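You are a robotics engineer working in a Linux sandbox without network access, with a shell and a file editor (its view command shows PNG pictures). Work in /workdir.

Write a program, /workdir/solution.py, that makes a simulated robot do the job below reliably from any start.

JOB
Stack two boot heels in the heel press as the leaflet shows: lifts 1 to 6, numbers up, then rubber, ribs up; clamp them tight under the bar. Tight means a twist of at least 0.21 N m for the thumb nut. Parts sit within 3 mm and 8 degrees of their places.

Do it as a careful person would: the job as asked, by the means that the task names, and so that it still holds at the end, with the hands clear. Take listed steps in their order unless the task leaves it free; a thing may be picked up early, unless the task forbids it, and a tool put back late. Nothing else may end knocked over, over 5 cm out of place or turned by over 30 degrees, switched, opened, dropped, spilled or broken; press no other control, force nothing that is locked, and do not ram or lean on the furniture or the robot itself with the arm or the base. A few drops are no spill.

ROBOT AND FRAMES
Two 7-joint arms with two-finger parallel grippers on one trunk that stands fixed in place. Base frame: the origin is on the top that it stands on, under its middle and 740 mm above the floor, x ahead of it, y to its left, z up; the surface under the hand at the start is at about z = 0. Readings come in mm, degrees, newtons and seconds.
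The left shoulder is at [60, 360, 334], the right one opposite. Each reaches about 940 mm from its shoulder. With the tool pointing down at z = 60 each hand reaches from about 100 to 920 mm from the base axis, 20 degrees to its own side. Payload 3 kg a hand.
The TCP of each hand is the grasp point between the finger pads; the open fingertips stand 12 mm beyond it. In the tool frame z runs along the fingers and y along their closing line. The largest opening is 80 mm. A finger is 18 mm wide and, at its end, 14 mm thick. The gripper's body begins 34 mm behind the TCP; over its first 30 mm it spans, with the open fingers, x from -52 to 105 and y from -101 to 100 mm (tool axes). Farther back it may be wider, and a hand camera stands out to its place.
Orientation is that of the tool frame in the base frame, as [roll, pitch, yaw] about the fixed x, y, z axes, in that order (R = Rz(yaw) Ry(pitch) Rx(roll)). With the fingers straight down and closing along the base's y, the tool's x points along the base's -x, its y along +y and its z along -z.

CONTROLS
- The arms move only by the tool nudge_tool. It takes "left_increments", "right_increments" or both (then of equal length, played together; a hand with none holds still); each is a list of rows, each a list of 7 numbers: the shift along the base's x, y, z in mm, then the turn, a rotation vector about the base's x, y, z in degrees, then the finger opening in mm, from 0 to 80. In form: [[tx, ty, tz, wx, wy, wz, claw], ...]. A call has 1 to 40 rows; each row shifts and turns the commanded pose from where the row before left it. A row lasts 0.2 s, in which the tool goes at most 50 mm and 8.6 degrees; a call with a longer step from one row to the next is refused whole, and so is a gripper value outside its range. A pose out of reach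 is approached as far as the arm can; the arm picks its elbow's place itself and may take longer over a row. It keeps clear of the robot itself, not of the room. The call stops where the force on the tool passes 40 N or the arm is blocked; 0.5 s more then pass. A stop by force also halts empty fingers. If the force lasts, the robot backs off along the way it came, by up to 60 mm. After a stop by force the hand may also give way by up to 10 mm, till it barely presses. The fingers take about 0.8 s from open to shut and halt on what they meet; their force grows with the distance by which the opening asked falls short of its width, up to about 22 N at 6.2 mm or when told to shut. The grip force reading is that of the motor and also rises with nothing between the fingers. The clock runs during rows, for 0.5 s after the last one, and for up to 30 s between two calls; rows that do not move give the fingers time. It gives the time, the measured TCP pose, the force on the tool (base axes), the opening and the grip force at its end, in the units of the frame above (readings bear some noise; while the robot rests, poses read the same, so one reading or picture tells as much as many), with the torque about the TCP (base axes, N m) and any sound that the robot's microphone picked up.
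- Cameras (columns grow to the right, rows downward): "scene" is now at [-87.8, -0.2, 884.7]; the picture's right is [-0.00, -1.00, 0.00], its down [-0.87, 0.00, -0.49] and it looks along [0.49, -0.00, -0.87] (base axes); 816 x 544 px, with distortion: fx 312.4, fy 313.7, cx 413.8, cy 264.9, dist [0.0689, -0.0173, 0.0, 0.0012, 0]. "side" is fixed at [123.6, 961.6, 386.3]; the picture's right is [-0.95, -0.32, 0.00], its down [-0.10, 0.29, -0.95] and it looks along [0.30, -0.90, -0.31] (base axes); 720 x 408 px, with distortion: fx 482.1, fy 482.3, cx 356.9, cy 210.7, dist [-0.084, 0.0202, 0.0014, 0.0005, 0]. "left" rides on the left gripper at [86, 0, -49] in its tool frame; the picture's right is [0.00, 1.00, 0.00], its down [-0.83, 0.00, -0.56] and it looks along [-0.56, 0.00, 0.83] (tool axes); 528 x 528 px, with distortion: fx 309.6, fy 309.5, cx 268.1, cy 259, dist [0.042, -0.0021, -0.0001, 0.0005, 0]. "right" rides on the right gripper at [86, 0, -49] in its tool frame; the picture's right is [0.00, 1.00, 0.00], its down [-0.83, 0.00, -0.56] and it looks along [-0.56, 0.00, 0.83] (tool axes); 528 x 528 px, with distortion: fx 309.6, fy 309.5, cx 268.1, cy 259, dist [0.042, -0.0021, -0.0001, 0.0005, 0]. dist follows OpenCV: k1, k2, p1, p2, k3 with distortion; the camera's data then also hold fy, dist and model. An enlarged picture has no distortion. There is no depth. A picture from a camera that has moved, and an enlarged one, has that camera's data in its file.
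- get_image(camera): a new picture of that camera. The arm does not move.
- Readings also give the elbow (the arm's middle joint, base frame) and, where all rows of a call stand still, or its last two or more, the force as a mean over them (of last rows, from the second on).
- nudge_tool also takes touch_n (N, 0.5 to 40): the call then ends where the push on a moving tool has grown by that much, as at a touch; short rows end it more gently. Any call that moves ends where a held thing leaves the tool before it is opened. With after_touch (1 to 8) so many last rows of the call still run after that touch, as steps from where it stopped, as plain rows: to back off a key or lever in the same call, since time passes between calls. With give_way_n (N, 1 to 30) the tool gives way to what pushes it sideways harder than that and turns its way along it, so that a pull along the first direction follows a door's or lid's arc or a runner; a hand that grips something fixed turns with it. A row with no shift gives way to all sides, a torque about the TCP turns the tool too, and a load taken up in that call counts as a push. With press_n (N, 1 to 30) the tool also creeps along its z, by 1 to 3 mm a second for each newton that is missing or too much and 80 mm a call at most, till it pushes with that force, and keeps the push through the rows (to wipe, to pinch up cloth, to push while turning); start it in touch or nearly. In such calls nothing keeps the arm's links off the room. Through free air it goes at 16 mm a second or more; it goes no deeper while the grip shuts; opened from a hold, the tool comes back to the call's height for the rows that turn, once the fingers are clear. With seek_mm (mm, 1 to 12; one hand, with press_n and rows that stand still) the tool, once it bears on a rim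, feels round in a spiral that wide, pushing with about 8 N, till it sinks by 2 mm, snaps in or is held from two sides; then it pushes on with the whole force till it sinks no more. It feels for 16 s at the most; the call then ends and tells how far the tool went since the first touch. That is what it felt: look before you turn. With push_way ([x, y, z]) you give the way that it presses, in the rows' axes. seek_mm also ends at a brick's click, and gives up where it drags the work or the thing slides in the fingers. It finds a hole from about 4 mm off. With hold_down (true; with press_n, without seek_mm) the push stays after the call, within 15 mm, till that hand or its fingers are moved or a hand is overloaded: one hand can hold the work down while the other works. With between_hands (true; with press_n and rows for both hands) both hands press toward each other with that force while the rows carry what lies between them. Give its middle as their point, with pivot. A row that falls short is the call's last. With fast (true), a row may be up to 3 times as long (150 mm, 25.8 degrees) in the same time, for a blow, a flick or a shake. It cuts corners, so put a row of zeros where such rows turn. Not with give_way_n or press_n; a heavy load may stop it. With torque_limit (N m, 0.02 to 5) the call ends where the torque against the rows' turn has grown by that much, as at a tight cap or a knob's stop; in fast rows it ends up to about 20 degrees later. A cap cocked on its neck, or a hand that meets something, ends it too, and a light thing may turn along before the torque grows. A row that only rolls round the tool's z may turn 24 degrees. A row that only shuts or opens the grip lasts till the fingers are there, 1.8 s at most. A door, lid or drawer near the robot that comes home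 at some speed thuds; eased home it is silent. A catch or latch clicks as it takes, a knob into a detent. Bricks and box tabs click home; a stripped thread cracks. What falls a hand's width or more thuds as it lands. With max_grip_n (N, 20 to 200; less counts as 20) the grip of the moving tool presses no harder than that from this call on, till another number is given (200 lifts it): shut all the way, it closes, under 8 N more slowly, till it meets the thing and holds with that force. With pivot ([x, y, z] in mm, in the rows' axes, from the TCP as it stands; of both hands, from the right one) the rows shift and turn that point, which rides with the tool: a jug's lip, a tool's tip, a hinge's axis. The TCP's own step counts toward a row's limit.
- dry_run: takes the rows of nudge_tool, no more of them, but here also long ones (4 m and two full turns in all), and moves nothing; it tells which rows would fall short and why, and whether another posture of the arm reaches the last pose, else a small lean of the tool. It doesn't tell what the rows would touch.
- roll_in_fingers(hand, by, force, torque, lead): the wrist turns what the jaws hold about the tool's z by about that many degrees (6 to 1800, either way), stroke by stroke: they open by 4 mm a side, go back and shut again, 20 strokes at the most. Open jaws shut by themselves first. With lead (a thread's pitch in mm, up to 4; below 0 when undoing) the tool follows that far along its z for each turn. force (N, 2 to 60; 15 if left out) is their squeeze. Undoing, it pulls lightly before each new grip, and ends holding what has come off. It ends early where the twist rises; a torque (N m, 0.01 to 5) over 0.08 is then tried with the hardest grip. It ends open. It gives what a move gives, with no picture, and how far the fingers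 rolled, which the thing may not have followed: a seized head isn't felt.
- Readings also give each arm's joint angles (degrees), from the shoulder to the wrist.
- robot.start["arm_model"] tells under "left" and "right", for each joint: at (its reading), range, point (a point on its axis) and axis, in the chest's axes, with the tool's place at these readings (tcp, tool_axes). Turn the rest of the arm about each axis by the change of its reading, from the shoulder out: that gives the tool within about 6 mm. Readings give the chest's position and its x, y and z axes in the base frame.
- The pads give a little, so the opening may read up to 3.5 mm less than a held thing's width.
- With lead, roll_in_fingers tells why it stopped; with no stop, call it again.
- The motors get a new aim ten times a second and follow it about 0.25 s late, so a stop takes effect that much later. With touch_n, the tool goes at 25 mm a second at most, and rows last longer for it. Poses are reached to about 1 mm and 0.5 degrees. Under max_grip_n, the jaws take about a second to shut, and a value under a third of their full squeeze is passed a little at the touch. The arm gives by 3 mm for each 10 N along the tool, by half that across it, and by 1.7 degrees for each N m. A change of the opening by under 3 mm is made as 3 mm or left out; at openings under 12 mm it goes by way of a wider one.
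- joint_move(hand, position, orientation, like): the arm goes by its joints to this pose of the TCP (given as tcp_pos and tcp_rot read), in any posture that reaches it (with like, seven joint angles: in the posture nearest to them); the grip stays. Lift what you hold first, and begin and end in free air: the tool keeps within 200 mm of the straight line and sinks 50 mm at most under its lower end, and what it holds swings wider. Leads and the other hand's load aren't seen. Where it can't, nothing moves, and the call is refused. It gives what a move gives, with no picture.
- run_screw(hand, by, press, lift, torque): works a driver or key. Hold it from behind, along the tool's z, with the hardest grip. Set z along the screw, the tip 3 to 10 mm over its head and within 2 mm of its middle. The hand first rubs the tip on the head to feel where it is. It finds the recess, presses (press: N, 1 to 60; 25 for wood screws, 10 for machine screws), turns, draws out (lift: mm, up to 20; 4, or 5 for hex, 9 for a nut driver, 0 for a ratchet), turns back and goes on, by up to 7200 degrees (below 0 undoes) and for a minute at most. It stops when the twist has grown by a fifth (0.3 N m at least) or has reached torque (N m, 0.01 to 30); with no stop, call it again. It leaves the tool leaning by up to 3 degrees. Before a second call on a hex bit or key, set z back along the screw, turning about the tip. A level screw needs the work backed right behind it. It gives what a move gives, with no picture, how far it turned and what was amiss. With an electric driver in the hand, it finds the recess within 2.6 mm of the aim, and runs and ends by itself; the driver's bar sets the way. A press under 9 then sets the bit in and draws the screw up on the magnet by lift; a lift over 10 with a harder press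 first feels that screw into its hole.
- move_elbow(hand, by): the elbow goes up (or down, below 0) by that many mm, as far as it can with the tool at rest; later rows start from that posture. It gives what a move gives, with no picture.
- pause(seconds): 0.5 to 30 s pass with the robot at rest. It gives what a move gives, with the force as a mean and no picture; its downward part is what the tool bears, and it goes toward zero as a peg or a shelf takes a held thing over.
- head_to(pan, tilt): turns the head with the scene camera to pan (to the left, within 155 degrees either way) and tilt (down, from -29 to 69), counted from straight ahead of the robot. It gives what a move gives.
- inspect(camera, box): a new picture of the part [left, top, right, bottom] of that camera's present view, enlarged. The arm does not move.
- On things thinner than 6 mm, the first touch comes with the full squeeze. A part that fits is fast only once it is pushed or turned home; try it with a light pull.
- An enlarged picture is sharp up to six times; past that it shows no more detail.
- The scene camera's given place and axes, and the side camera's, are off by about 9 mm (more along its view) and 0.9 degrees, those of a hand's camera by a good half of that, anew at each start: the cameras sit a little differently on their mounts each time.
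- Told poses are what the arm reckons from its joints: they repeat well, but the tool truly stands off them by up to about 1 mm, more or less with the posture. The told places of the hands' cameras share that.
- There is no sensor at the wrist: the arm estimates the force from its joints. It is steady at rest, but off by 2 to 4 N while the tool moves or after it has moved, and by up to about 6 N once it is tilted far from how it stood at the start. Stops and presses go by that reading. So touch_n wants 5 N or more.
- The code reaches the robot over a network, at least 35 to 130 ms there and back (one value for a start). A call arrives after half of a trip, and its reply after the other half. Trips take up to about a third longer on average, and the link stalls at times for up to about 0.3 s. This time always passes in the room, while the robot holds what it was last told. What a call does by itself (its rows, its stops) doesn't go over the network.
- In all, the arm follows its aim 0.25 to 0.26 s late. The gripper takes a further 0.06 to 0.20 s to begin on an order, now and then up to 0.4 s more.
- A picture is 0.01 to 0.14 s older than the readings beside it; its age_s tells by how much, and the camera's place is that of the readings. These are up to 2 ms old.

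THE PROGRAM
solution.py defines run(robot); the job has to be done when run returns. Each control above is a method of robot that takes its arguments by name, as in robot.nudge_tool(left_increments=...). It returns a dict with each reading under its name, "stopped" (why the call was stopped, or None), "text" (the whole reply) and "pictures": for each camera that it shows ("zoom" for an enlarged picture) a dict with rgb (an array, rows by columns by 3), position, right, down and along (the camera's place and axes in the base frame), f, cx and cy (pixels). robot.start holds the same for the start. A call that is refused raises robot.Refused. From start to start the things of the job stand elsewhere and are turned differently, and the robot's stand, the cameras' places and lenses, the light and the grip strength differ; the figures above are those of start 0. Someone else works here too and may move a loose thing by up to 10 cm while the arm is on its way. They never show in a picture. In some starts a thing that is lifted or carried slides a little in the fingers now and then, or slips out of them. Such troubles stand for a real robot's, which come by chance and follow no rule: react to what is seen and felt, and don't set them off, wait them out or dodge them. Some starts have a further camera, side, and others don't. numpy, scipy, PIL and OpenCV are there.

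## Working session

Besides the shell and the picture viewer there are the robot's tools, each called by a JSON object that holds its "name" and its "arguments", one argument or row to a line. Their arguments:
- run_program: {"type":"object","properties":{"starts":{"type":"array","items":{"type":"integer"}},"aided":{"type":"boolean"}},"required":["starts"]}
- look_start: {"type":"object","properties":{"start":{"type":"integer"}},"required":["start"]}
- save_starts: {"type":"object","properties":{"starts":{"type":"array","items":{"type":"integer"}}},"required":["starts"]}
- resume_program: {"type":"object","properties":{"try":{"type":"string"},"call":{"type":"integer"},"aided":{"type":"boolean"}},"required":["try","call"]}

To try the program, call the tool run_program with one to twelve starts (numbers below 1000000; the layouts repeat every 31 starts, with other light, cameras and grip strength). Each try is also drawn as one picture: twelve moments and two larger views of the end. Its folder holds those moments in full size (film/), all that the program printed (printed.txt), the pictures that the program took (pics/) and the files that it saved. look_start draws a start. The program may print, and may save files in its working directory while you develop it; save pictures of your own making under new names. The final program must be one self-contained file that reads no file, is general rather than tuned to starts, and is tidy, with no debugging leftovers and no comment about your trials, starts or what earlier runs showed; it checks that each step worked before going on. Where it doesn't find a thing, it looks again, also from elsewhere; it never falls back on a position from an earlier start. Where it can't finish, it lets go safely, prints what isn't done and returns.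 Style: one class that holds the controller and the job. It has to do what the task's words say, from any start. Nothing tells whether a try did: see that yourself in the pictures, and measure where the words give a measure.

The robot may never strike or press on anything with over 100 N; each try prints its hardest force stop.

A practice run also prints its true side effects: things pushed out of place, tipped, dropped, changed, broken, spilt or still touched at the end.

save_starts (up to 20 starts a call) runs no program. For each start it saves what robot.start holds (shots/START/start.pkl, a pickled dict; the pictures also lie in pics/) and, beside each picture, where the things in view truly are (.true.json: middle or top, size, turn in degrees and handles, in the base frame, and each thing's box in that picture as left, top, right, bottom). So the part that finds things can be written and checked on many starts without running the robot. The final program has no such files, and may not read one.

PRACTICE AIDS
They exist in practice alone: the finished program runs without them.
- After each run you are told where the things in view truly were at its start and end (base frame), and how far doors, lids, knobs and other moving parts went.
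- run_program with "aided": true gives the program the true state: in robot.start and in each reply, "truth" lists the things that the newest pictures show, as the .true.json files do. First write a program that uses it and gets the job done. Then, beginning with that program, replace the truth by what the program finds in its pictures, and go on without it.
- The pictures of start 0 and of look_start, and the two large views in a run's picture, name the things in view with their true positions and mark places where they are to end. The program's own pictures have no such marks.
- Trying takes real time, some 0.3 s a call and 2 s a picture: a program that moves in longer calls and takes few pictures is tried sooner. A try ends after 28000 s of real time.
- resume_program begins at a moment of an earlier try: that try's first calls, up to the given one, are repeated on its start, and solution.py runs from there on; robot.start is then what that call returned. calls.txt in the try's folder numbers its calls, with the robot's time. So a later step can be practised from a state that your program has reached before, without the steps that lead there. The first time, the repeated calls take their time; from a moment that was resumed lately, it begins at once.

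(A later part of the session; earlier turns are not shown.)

```bash
cd /workdir/dev; cp -r src src_bak4; wc -l src/*.py; cat src/a_head.py
```

```text
  553 src/a_head.py
 1164 src/b_job.py
   63 src/z_dev.py
 1780 total
"""Stacks two boot heels in the heel press and clamps them under the bar.

Lengths are in mm and angles in degrees; a pose is a 4 x 4 matrix. A thing's frame lies in the
middle of its underside, with y toward the round end of a heel.
"""
import re
from functools import cache
from itertools import islice, product
from types import SimpleNamespace as Record

import cv2
import numpy as np
from numpy.linalg import inv, norm
from scipy.optimize import least_squares
from scipy.sparse.csgraph import dijkstra
from scipy.spatial.distance import cdist
from scipy.spatial.transform import Rotation

UP = np.array([0.0, 0.0, 1.0])


# ---------------------------------------------------------------------------- geometry

def pose(shift=(0, 0, 0), turn=(0, 0, 0)):
    """The pose, or array of poses, with this shift and rotation vector."""
    shift, turn = np.broadcast_arrays(np.array(shift, float), np.array(turn, float))
    turns = Rotation.from_rotvec(np.array(turn).reshape(-1, 3), degrees=True)
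    result = np.tile(np.eye(4), shift.shape[:-1] + (1, 1))
    result[..., :3, :3] = turns.as_matrix().reshape(shift.shape + (3,))
    result[..., :3, 3] = shift
    return result


def turn_of(frame):
    return Rotation.from_matrix(frame[..., :3, :3]).as_rotvec(degrees=True)


def near(first, second, distance, angle):
    """Whether two poses are no more than this distance and angle apart."""
    between = inv(first) @ second
    return norm(between[:3, 3]) <= distance and norm(turn_of(between)) <= angle


def raised(frame, height):
    return pose(height * UP) @ frame


def levelled(frame):
    """The nearest pose that lies flat on the table."""
    yaw = np.arctan2(frame[1, 0] - frame[0, 1], frame[0, 0] + frame[1, 1])
    return pose(frame[:3, 3] * (1, 1, 0), np.degrees(yaw) * UP)


def askew(frame):
    return not near(frame, levelled(frame), 2.5, 4.5)


def carry(frame, points):
    """Points given in a frame, as seen from outside it."""
    return points @ np.swapaxes(frame[..., :3, :3], -1, -2) + frame[..., None, :3, 3]


def grid(*ranges):
    """All combinations of values; each range is (half span, step), or 0 for none."""
    values = [np.arange(-r[0], r[0] + r[1] / 2, r[1]) if r else [0.0] for r in ranges]
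    return np.stack(np.meshgrid(*values), -1).reshape(-1, len(ranges))


def scattered(frames, favourite, spacing, number=5):
    """Up to so many of the poses, well apart, those nearest to a favourite point first."""
    chosen = []
    for frame in sorted(frames, key=lambda frame: norm(frame[:3, 3] - favourite)):
        if len(chosen) < number and all(norm(frame - other) > spacing for other in chosen):
            chosen.append(frame)
    return chosen


def box(centre, half, rounding=0.0, frame=np.eye(4), skin=0.0):
    """A box whose upright edges are rounded, with a skin round it that is to stay free."""
    return Record(frame=frame @ pose(centre), half=np.array(half, float), rounding=rounding, skin=skin)


def gaps(boxes, centres, radii):
    """The least distance from spheres (centres: ... x n x 3) to the boxes."""
    least = np.full(centres.shape[:-2], np.inf)
    for solid in boxes:
        beyond = abs(carry(inv(solid.frame), centres)) - solid.half
        aside = norm(np.maximum(beyond[..., :2] + solid.rounding, 0), axis=-1) - solid.rounding
        distance = np.hypot(np.maximum(aside, 0), np.maximum(beyond[..., 2], 0)) - radii
        least = np.minimum(least, distance.min(-1) - solid.skin)
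    return least


def trace(corners, spacing, closed=True):
    """Evenly spaced points along a polygon, each with its direction (n x 2 x 3)."""
    corners = np.array([*corners, corners[0]] if closed else corners, float)
    sides = np.diff(corners, axis=0)
    ends = np.cumsum(norm(sides, axis=1))
    number = round(ends[-1] / spacing)
    along = (np.arange(number) + 0.5) * ends[-1] / number
    side = np.searchsorted(ends, along)
    directions = sides[side] / norm(sides[side], axis=1, keepdims=True)
    return np.stack([corners[side + 1] - directions * (ends[side] - along)[:, None], directions], 1)


def circle(x, y, z, radius):
    angles = np.radians(np.arange(0, 360, 5))
    return [(x + radius * np.cos(a), y + radius * np.sin(a), z) for a in angles]


def rectangle(length, width, z=0):
    return [(x * length / 2, y * width / 2, z) for x, y in ((1, -1), (1, 1), (-1, 1), (-1, -1))]


def heel_outline(width, length):
    angles = np.radians(np.arange(0, 181, 3))
    arc = [(width / 2 * np.cos(a), length * (0.515 * np.sin(a) - 0.015), 0) for a in angles]
    return np.array([(0.48 * width, -length / 2, 0), *arc, (-0.48 * width, -length / 2, 0)])


# ---------------------------------------------------------------------------- the things

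PLATE_TOP, PIN_TOP, STUD_TOP = 14.0, 61.0, 89.0
HEEL_X, FLAT_EDGE_Y, PIN_X, PIN_INSET = 42.0, -26.0, 12.0, 13.0
STUD_X, STUD_Y = 98.0, -6.0
LEAFLET_SLOPE = 59.0
HEEL = ["lift 1", "lift 2", "lift 3", "lift 4", "lift 5", "lift 6", "rubber"]
NO_EDGES = np.zeros((0, 2, 3))


def shape(size, rim=NO_EDGES, holes=(), lines=NO_EDGES, colour=None):
    """A thing's size and edges: its lower rim, the holes in its top and its printed lines."""
    holes = [trace(circle(x, y, size[2], radius), radius / 2) for x, y, radius in holes]
    return Record(size=np.array(size, float), rim=rim, holes=np.concatenate([NO_EDGES, *holes]),
                  lines=lines, colour=colour)


def heel_shape(level):
    width, length, rubber = 58 - 2.6 * level, 62 - 3.0 * level, HEEL[level] == "rubber"
    holes = [(side * PIN_X, PIN_INSET - length / 2, 2.6) for side in (-1, 1)]
    return shape((width, length, 5 if rubber else 7), trace(heel_outline(width, length), 2), holes,
                 colour="black" if rubber else ("brown", "tan")[level % 2])


def press_shape():
    """The plate, and both sides of its white outlines, each with the white on its left."""
    lines = []
    for side in (-1, 1):
        middle = (side * HEEL_X, FLAT_EDGE_Y + 31, PLATE_TOP)
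        lines.append(trace(heel_outline(59.8, 63.8) + middle, 4))
        lines.append(trace(heel_outline(56.2, 60.2)[::-1] + middle, 4))
    return shape((232, 96, PLATE_TOP), trace(rectangle(231.7, 95.7, 2), 3), lines=np.concatenate(lines))


def leaflet_shape():
    """The frames round the leaflet's pictures, on a page that leans back."""
    rules = [((x, 7, 0), (x, 266, 0)) for x in np.linspace(-201.3, 201.3, 5)]
    rules += [((-201, y, 0), (201, y, 0)) for y in np.linspace(7.2, 266.3, 4)]
    lines = np.concatenate([trace(rule, 18, closed=False) for rule in rules])
    return shape((420, 297, 0), lines=lines @ pose(turn=(LEAFLET_SLOPE, 0, 0))[:3, :3].T)


SHAPES = {kind: heel_shape(level) for level, kind in enumerate(HEEL)} | {
    "bar": shape((228, 34, 12), trace(rectangle(228, 34), 3), [(-STUD_X, 0, 5), (STUD_X, 0, 5)]),
    "nut": shape((30, 30, 14), trace(circle(0, 0, 4, 14.6), 1.5), [(0, 0, 4.3)], colour="yellow"),
    "press": press_shape(),
    "leaflet": leaflet_shape(),
}
TONES = {"brown": (-1.0, 0.35, 0.27), "tan": (-0.3, 0.25, 0.41), "black": (-1.43, 0.0, 0.0),
         "yellow": (-0.45, 0.27, 1.12)}
RIM, CREASE, HOLE, LINE = range(4)


def edges(kind, eye):
    """The edges of a thing that show from a point in its frame, and the sort of each."""
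    model = SHAPES[kind]
    top = model.rim.copy()
    top[:, 0, 2] = model.size[2]
    facing = (np.cross(top[:, 1], UP) * (eye - top[:, 0])).sum(1) > 0
    groups = [np.where(facing[:, None, None], model.rim, top), top[facing], model.holes, model.lines]
    return np.concatenate(groups), np.repeat([RIM, CREASE, HOLE, LINE], [len(g) for g in groups])


def body(kind, frame):
    """The box round a loose thing."""
    half = SHAPES[kind].size / 2
    return box(half * UP, half, half[0] if kind == "nut" else 2, frame)


# ---------------------------------------------------------------------------- the arms

HANDS = ("left", "right")
OTHER = {"left": "right", "right": "left"}
MIRROR = {"left": np.diag([1.0, -1, 1, 1]), "right": np.eye(4)}
SHOULDER = (60, -360, 334)
LINKS = [pose((a, 0, 0), (twist, 0, 0)) @ pose((0, 0, d)) for a, twist, d in (
    (0, 0, 0), (0, -90, 0), (0, 90, 316), (82.5, 90, 0), (-82.5, -90, 384), (0, 90, 0), (88, 90, 0))]
TOOL_LENGTH = 207
JOINT_SIGN = np.array([1, 1, 1, -1, 1, -1, 1])
JOINT_ZERO = np.array([0, 0, 0, 0, 0, 180, 180])
JOINT_LOW = np.array([-164, -99, -164, 6, -164, -33, -209]) + 4
JOINT_HIGH = np.array([164, 99, 164, 174, 164, 179, 119]) - 4
ARM_BASES = [box((60, y, 0), (88, 88, 144), 88, skin=12) for y in (-355, 355)]
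PARKED = np.array([(turn, -12, -60 - turn, 130, 0, 62, -20.0) for turn in (-80, -35, 10, -125)])


def beads(link, first, last, radius, number=1):
    return [(link, *centre, radius) for centre in np.linspace(first, last, number)]


ARM_SPHERES = np.array(
    beads(0, (0, 0, -290), (0, 0, -290), 76) + beads(0, (0, 0, -190), (0, 0, -40), 58, 5)
    + beads(1, (0, 0, -70), (0, 0, 70), 60, 4) + beads(1, (0, -70, 0), (0, -200, 0), 58, 4)
    + beads(2, (0, 0, -90), (50, 0, -30), 58, 2)
    + beads(3, (0, 0, -55), (0, 0, 55), 58, 3) + beads(3, (-60, 50, 0), (-82, 170, 0), 58, 4)
    + beads(4, (0, 65, -160), (0, 90, -60), 36, 4) + beads(4, (0, 0, 0), (0, 80, 0), 50, 3)
    + beads(5, (88, -35, 0), (88, 35, 0), 46, 3) + beads(5, (44, 0, 0), (44, 0, 0), 46))
HAND_SPHERES = np.array(
    beads(7, (0, 0, -130), (0, 0, -130), 46) + beads(7, (-58, 0, -125), (-58, 0, -125), 30)
    + beads(7, (0, -74, -78), (0, 74, -78), 31, 7)
    + [bead for x in (-1, 1) for bead in beads(7, (9 * x, -86, -60), (9 * x, 86, -60), 17, 11)
       + beads(7, (10 * x, -91, -44), (10 * x, 91, -44), 11, 16)]
    + [bead for x in (-32, -47) for bead in beads(7, (x, -18, -52), (x, 18, -52), 8, 4)]
    + beads(7, (96, 0, -65), (96, 0, -65), 18) + beads(7, (35, 0, -85), (66, 0, -74), 12, 2))
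WRIST_SPHERES = HAND_SPHERES[:, 4] > 17
FINGER_SPHERES = np.array([(7, x, 7.5, z, 7.5) for x in (-2, 2) for z in (4.5, -4)]
                          + [(7, 0, 11, -12, 10), (7, 0, 15, -22, 12), (7, 0, 15, -30, 12)])


def gripper_spheres(opening):
    finger = FINGER_SPHERES + (0, 0, opening / 2, 0, 0)
    return np.r_[HAND_SPHERES, finger, finger * (1, 1, -1, 1, 1)]


def link_step(index, angles):
    """A link's frame, seen from the link before it, at these angles about its own z."""
    return LINKS[index] @ pose(turn=np.multiply.outer(angles, UP))


def link_frames(joints):
    """The right arm's seven link frames and its tool frame; the left arm is its mirror image."""
    frames = [pose(SHOULDER)]
    for index, angles in enumerate((joints * JOINT_SIGN + JOINT_ZERO).T):
        frames.append(frames[-1] @ link_step(index, angles))
    return np.stack(frames[1:] + [frames[-1] @ pose(TOOL_LENGTH * UP)], -3)


def tool_at(hand, joints):
    return MIRROR[hand] @ link_frames(joints)[..., 7, :, :] @ MIRROR[hand]


def arm_spheres(hand, joints, spheres):
    """Where spheres that ride on the links stand at these joint angles."""
    frames = link_frames(joints)[..., spheres[:, 0].astype(int), :3, :]
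    centres = np.einsum("...nij,nj->...ni", frames[..., :3], spheres[:, 1:4]) + frames[..., 3]
    return centres @ MIRROR[hand][:3, :3]


def solve_joints(hand, tool):
    """Postures some degrees apart that put the tool at a pose, found by sweeping the last joint."""
    flange = inv(pose(SHOULDER)) @ MIRROR[hand] @ tool @ MIRROR[hand] @ pose(-TOOL_LENGTH * UP)
    seventh, branch = grid((180, 0.75), (1, 2)).T
    wrist = flange @ inv(link_step(6, seventh))
    shoulder = inv(wrist)[:, :3, 3]
    bends = np.arange(-180.0, -27)
    forearm = inv(LINKS[2] @ link_step(3, bends) @ LINKS[4])[:, :3, 3]
    fourth, across, along = (np.interp(norm(shoulder, axis=1), norm(forearm, axis=1), values, 0, 0)
                             for values in (bends, forearm[:, 0], forearm[:, 2]))
    cosine = along / np.hypot(*shoulder[:, :2].T)
    sixth = np.degrees(np.arctan2(*shoulder[:, :2].T) + branch * np.arccos(np.clip(cosine, -1, 1)))
    x, y, _ = carry(link_step(5, sixth), shoulder[:, None])[:, 0].T * across
    fifth = np.degrees(np.arctan2(-y, x))
    upper = wrist @ inv(link_step(3, fourth) @ link_step(4, fifth) @ link_step(5, sixth))
    angles = np.c_[Rotation.from_matrix(upper[:, :3, :3]).as_euler("ZYZ", degrees=True),
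                   fourth, fifth, sixth, seventh][abs(cosine) < 1]
    angles = np.r_[angles, angles * (1, -1, 1, 1, 1, 1, 1) + (180, 0, 180, 0, 0, 0, 0)]
    joints = ((angles - JOINT_ZERO) * JOINT_SIGN - JOINT_LOW) % 360 + JOINT_LOW
    joints = joints[(joints < JOINT_HIGH).all(1)]
    return joints[np.unique(joints[:, ::2] // 14, axis=0, return_index=True)[1]]


# ---------------------------------------------------------------------------- pictures

def project(shot, points):
    """Pixels of points in a picture, and the mm that a pixel spans at each."""
    seen = carry(inv(shot.eye), points)
    depth = np.maximum(seen[..., 2:], 1)
    return seen[..., :2] / depth * shot.focal + shot.centre, depth[..., 0] / shot.focal


def project_edges(shot, frame, lines):
    """Pixels of edge points, the edges' normals there (to their right), and mm per pixel."""
    points, directions = np.moveaxis(lines, -2, 0)
    pixels, scale = project(shot, carry(frame, points))
    along = project(shot, carry(frame, points + 0.5 * directions))[0] - pixels
    along /= norm(along, axis=-1, keepdims=True) + 1e-9
    return pixels, along[..., ::-1] * (-1, 1), scale


def sample(image, pixels):
    """The image's values at a table of pixels."""
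    return cv2.remap(image, pixels.astype(np.float32), None, cv2.INTER_LINEAR,
                     borderMode=cv2.BORDER_REPLICATE)


def slopes(image, blur):
    smooth = cv2.GaussianBlur(image, None, blur)
    return [cv2.Sobel(smooth, -1, *order, scale=1 / 8) for order in ((1, 0), (0, 1))]


def visible(shot, points, blockers=()):
    """Which points lie in the picture with neither an arm nor a box in front of them."""
    pixels, _ = project(shot, points)
    shown = ((pixels > 4) & (pixels < np.array(shot.image.shape[1::-1]) - 5)).all(1)
    eye = shot.eye[:3, 3]
    rays = points - eye
    centres, radii = shot.spheres[:, :3] - eye, shot.spheres[:, 3]
    share = np.clip(rays @ centres.T / (rays ** 2).sum(1, keepdims=True), 0, 1)
    shown &= (norm(share[..., None] * rays[:, None] - centres, axis=2) > radii).all(1)
    for solid in blockers:
        start = carry(inv(solid.frame), eye[None])
        walls = np.array([-1, 1])[:, None, None] * (solid.half + 1.5)
        crossings = (walls - start) / (rays @ solid.frame[:3, :3] + 1e-9)
        enter, leave = crossings.min(0).max(1), crossings.max(0).min(1)
        shown &= (enter > leave) | (enter > 1) | (leave < 0)
    return shown


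def edge_field(shot, point, step):
    """The run of the picture's edges, blurred to suit a search in steps of some mm round a point."""
    blur = max(1.0, 0.4 * step / project(shot, point[None])[1][0])
    dx, dy = slopes(np.log(shot.image + 20), blur)
    strength = (dx ** 2 + dy ** 2).sum(2) + (0.04 / blur) ** 2
    field = np.dstack([(dx ** 2 - dy ** 2).sum(2), (2 * dx * dy).sum(2)]) / strength[..., None]
    field[[0, -1]] = field[:, [0, -1]] = 0
    return field


def alignment(field, pixels, normals):
    """How well each row of edge points runs along the picture's edges."""
    found, (nx, ny) = sample(field, pixels), np.moveaxis(normals, -1, 0)
    return (found[..., 0] * (nx ** 2 - ny ** 2) + found[..., 1] * 2 * nx * ny).mean(1)


def upper_edges(kind, most):
    """At most so many points of the edges on a thing's top."""
    lines = edges(kind, 1000 * UP)[0]
    return lines[::1 + len(lines) // most]


def search(shot, kind, candidates, step):
    """The candidate pose at which a thing's upper edges suit the picture best."""
    field = edge_field(shot, candidates[len(candidates) // 2, :3, 3], step)
    scores = [alignment(field, *project_edges(shot, some, upper_edges(kind, 130))[:2])
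              for some in np.array_split(candidates, 1 + len(candidates) // 2000)]
    return candidates[np.concatenate(scores).argmax()]


def edges_near(shot, frame, lines, sorts, reach):
    """For each of a thing's edge points: the picture's edges across it (offsets in mm and
    strengths), how fast a shift or turn of the thing moves it that way, and a pixel's size."""
    pixels, normals, scale = project_edges(shot, frame, lines)
    steps = np.linspace(-reach, reach, 61)
    spots = pixels[:, None] + (steps / scale[:, None])[..., None] * normals[:, None]
    dx, dy = (sample(slope, spots) for slope in shot.slopes)
    across = dx * normals[:, None, :1] + dy * normals[:, None, 1:]
    rise = (across ** 2).sum(2)
    before, here, after = rise[:, :-2], rise[:, 1:-1], rise[:, 2:]
    peak = (here > before) & (here >= after)
    peak &= (sorts != LINE)[:, None] | (across[:, 1:-1].sum(2) < 0)
    parallel = (rise / ((dx ** 2 + dy ** 2).sum(2) + 1e-9))[:, 1:-1] ** 3
    faint = (0.012 * (sample(shot.image, spots).mean((1, 2)) + 60)) ** 2
    strength = peak * parallel * here / (here + faint[:, None] + 0.1 * here.max(1, keepdims=True))
    bend = np.minimum(before - 2 * here + after, -1e-9)
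    offsets = steps[1:-1] + peak * (before - after) / (2 * bend) * (steps[1] - steps[0])
    nudged = frame @ pose(0.05 * np.eye(6)[:, :3], 0.05 * np.eye(6)[:, 3:])
    moved = project(shot, carry(nudged, lines[:, 0]))[0] - pixels
    return offsets, strength, ((moved * normals).sum(2) * scale / 0.05).T, scale[:, None]


def fit(shot, kind, guess, spread, blockers=(), reach=3.0):
    """Fits a thing's edges to a picture, from a guess that may be off by spread along and about
    its axes. Gives its pose, the share of its outline in sight, and how much of that and of
    its holes the picture bears out."""
    firmness, change = (np.array(spread) + 1e-6) ** -2, np.zeros(6)
    for width in (reach, reach / 2, 0.8, 0.5):
        frame = guess @ pose(change[:3], change[3:])
        lines, sorts = edges(kind, carry(inv(frame), shot.eye[None, :3, 3]))
        shown = visible(shot, carry(frame, lines[:, 0]), blockers)
        outline = (sorts == RIM) | (sorts == LINE)
        if not shown[outline].any():
            return Record(kind=kind, frame=guess, seen=0.0, match=0.0, holes=0.0)
        offsets, strength, rates, scale = edges_near(shot, frame, lines[shown], sorts[shown],
                                                     2 * width + 1)
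        step = np.zeros(6)
        for tolerance in np.maximum(np.geomspace(width, width / 2, 6)[:, None, None], 0.7 * scale):
            belief = strength * np.exp(-0.5 * ((offsets - rates @ step[:, None]) / tolerance) ** 2)
            total = belief.sum(1) + 1e-9
            weighted = rates.T * total / (total + 0.15) / (0.5 + tolerance[:, 0]) ** 2
            step = np.linalg.solve(weighted @ rates + np.diag(firmness),
                                   weighted @ ((belief * offsets).sum(1) / total) - firmness * change)
        change += step
    matched = ((abs(offsets - rates @ step[:, None]) < 0.35 + 0.7 * scale) & (strength > 0.25)).any(1)
    holes = matched[sorts[shown] == HOLE]
    return Record(kind=kind, frame=guess @ pose(change[:3], change[3:]), seen=shown[outline].mean(),
                  match=matched[outline[shown]].mean(), holes=holes.sum() / max(1, len(holes)))


def merit(found):
    return found.match + found.holes / 2


def around(frame, x=0, y=0, z=0, roll=0, pitch=0, yaw=0):
    """Poses round a frame; each range along or about its axes is (half span, step)."""
    offsets = grid(x, y, z, roll, pitch, yaw)
    return frame @ pose(offsets[:, :3], offsets[:, 3:])


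def coloured_spots(shot, centre, span, blockers):
    """Middles of the patches on the table that are clearly redder or darker than it is."""
    side = np.arange(-span, span + 1, 2.0)
    points = np.dstack([*np.meshgrid(side + centre[0], side + centre[1]), np.full([len(side)] * 2, 8)])
    pixels = project(shot, points)[0]
    inside = ((pixels > 0) & (pixels < shot.image.shape[1::-1])).all(2)
    if not inside.any():
        return []
    tones = np.log(sample(cv2.GaussianBlur(shot.image, None, 1.5), pixels) + 5)
    lit = inside & (tones.mean(2) >= np.median(tones.mean(2)[inside]))
    tones -= np.median(tones[lit], 0)
    patches = inside & ((tones[..., 0] - tones[..., 2] > 0.25) | (tones.max(2) < -0.8))
    patches = cv2.morphologyEx(patches.astype(np.uint8), cv2.MORPH_CLOSE, np.ones((4, 4)))
    depth = cv2.GaussianBlur(cv2.distanceTransform(patches, cv2.DIST_L2, 5) * 2, None, 1.5)
    peaks = points[(depth == cv2.dilate(depth, np.ones((21, 21)))) & (depth > 9) & (depth < 36)]
    return peaks[visible(shot, peaks, blockers)] * (1, 1, 0)


def colour_of(shot, centre, radius):
    """The name of a round patch's tone: its lightness, redness and yellowness against the table."""
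    rings = np.array([circle(*centre, radius * share) for share in (0.6, 0.8, 1)]
                     + [circle(*centre, distance) for distance in (38, 44, 50)])
    tones = np.log(sample(shot.image, project(shot, rings)[0]) + 5).reshape(2, -1, 3)
    lit = tones[1][tones[1].mean(1) >= np.median(tones[1].mean(1))]
    red, green, blue = np.median(tones[0], 0) - np.median(lit, 0)
    misses = {name: norm(np.subtract((green, red - green, green - blue), tone) * (0.4, 2, 1))
              for name, tone in TONES.items()}
    return min(misses, key=misses.get) if min(misses.values()) < 0.45 else "other"


def likeness(shot, colour):
    """How much each pixel looks like a part of this colour."""
    tones = np.log(cv2.GaussianBlur(shot.image, None, 1.5) + 5)
    lit = tones[tones[..., 2] >= np.percentile(tones[..., 2], 85)]
    red, green, blue = np.moveaxis(tones - np.median(lit, 0), -1, 0)
    misses = (np.dstack([green, red - green, green - blue]) - TONES[colour]) * (0.4, 2, 1)
    return np.exp(-(misses ** 2).sum(2) / 0.4 ** 2).astype(np.float32)


def has_colour(shot, kind, frame):
    """Whether the top of a thing at this pose is nearer to its own colour than to another part's."""
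    model = SHAPES[kind]
    pixels = project(shot, carry(frame, model.rim[None, :, 0] * (0.75, 0.75, 0) + model.size * UP))[0]
    return model.colour in (None, max(TONES, key=lambda colour: np.median(sample(likeness(shot, colour), pixels))))


def evidence(shot, colour, known):
    """The likeness, but no more than even odds where an arm or a known box may account for it."""
    ceiling = np.ones(shot.image.shape[:2], np.float32)
    for solid in known:
        corners = project(shot, carry(solid.frame, grid(*[(half + 1, 2 * half + 2) for half in solid.half])))[0]
        cv2.fillConvexPoly(ceiling, cv2.convexHull(corners.clip(-9000, 9000).astype(np.int32)), 0.45)
    for pixel, scale, radius in zip(*project(shot, shot.spheres[:, :3]), shot.spheres[:, 3]):
        if scale * shot.focal > 30:
            cv2.circle(ceiling, pixel.clip(-9000, 9000).astype(int).tolist(), int(radius / scale), 0.3, -1)
    result = np.minimum(likeness(shot, colour), ceiling)
    result[[0, -1]] = result[:, [0, -1]] = 0.3
    return result


def stray_seeds(shots, maps, kind, centre, known, random):
    """Clouds of poses, one for each of the likeliest places of a fallen part near a centre."""
    if kind == "bar":
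        for shot in shots:
            flat = search(shot, kind, around(pose(centre), (120, 6), (120, 6), yaw=(88, 4)), 6)
            shifts = np.outer(random.uniform(0, 60, 3000), (shot.eye - flat)[:3, 3] / shot.eye[2, 3])
            yield pose(shifts) @ flat @ pose(random.normal(0, (12, 4, 1), (3000, 3)), random.normal(0, (8, 14, 3), (3000, 3)))
        return
    points = grid((140, 5), (140, 5), (30, 5)) + centre + 33 * UP
    votes = 1.0 * (gaps(known, points[:, None], 0) > 1)
    for shot, image in zip(shots, maps):
        smooth = cv2.GaussianBlur(image, None, 7 / project(shot, centre[None])[1][0])
        votes *= sample(smooth, project(shot, points.reshape(57, -1, 3))[0]).ravel()
    for _ in range(4):
        peak = points[votes.argmax()]
        votes[norm(points - peak, axis=1) < 30] = 0
        turns = Rotation.random(3000, random_state=random).as_rotvec(degrees=True)
        yield pose(random.normal(peak, 5, (3000, 3)), turns) @ pose(-SHAPES[kind].size * UP / 2)


def resemblance(shot, field, colours, kind, frames, step):
    """How well a part, seen from whichever side, suits a picture's edges and colours at many poses."""
    def at_height(lines, heights):
        return lines * ((1, 1, 0), (1, 1, 1)) + heights[..., None, None] * (UP, 0 * UP)

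    model = SHAPES[kind]
    rim, height = model.rim[::len(model.rim) // 28], model.size[2]
    eye = carry(inv(frames), shot.eye[None, :3, 3])
    above = eye[..., 2] > height / 2
    facing = (np.cross(rim[:, 1], UP) * (eye - rim[:, 0])).sum(2) > 0
    outline, normals, scale = project_edges(shot, frames, at_height(rim, height * (facing != above)))
    face = project_edges(shot, frames, at_height(upper_edges(kind, 50), height * above))
    scores = (alignment(field, outline, normals) + alignment(field, *face[:2])) / 2
    if colours is not None:
        outward = normals * (np.where(above, 1, -1) / scale)[..., None]
        inside = np.c_[sample(colours, outline - 2 * outward),
                       sample(colours, (outline + outline.mean(1, keepdims=True)) / 2)]
        scores += inside.mean(1) - sample(colours, outline + (1 + step) * outward).mean(1)
    return scores


def stray_poses(shots, kind, centre, known, random):
    """The likeliest poses of a part that lies anyhow near a centre: clouds of poses, each drawn
    round the best of the cloud before it, close in on what the pictures show."""
    model, steps, found = SHAPES[kind], (8, 6, 5, 4, 3, 2, 2, 1.5, 1, 1), []
    maps = [model.colour and evidence(shot, model.colour, known) for shot in shots]
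    fields = {step: [edge_field(shot, centre, step) for shot in shots] for step in steps}
    for frames in stray_seeds(shots, maps, kind, centre, known, random):
        for step in steps:
            frames = frames[(frames[:, 2, 2] > -0.1) & (carry(frames, model.rim[::9, 0])[..., 2].min(1) > -4)]
            scores = sum(resemblance(*view, kind, frames, step) for view in zip(shots, fields[step], maps))
            best = frames[scores.argsort()[::-1][:10 * int(step) + 10]]
            jolts = random.normal(0, step, (2000, 6)) * random.random((2000, 1))
            jolts[:150 * int(step - 1), 5] *= 15
            frames = random.choice(best, 2000) @ pose(jolts[:, :3] / 2, jolts[:, 3:] * 120 / model.size[0])
        found.append((scores.max() / len(shots), best[0]))
    say("stray", kind, *[f"{s:.2f}@{f[:3, 3].round()}" for s, f in found]) #DEV
    return [frame for _, frame in sorted(found, key=lambda item: -item[0])]


def turned_over(kind):
    """The pose, in a part's frame, in which it fills the same space with its other face up."""
    return pose(SHAPES[kind].size[2] * UP, (0, 180, 0))


def face_down(shot, found):
    """Whether a lift shows no number, or a rubber no ribs."""
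    if found.kind not in HEEL:
        return False
    x, y = np.meshgrid(np.arange(-8, 8.1, 0.4), np.arange(-4, 15.1, 0.4))
    points = carry(found.frame, np.dstack([x, y, np.full(x.shape, SHAPES[found.kind].size[2])]))
    patch = np.log(sample(shot.image, project(shot, points)[0]).mean(2) + 5)
    patch, least = (patch.mean(1, keepdims=True), 0.018) if found.kind == "rubber" else (patch, 0.07)
    say("face", found.kind, (cv2.GaussianBlur(patch, None, 1) - cv2.GaussianBlur(patch, None, 6)).std() * 100.0) #DEV
    return (cv2.GaussianBlur(patch, None, 1) - cv2.GaussianBlur(patch, None, 6)).std() < least
```

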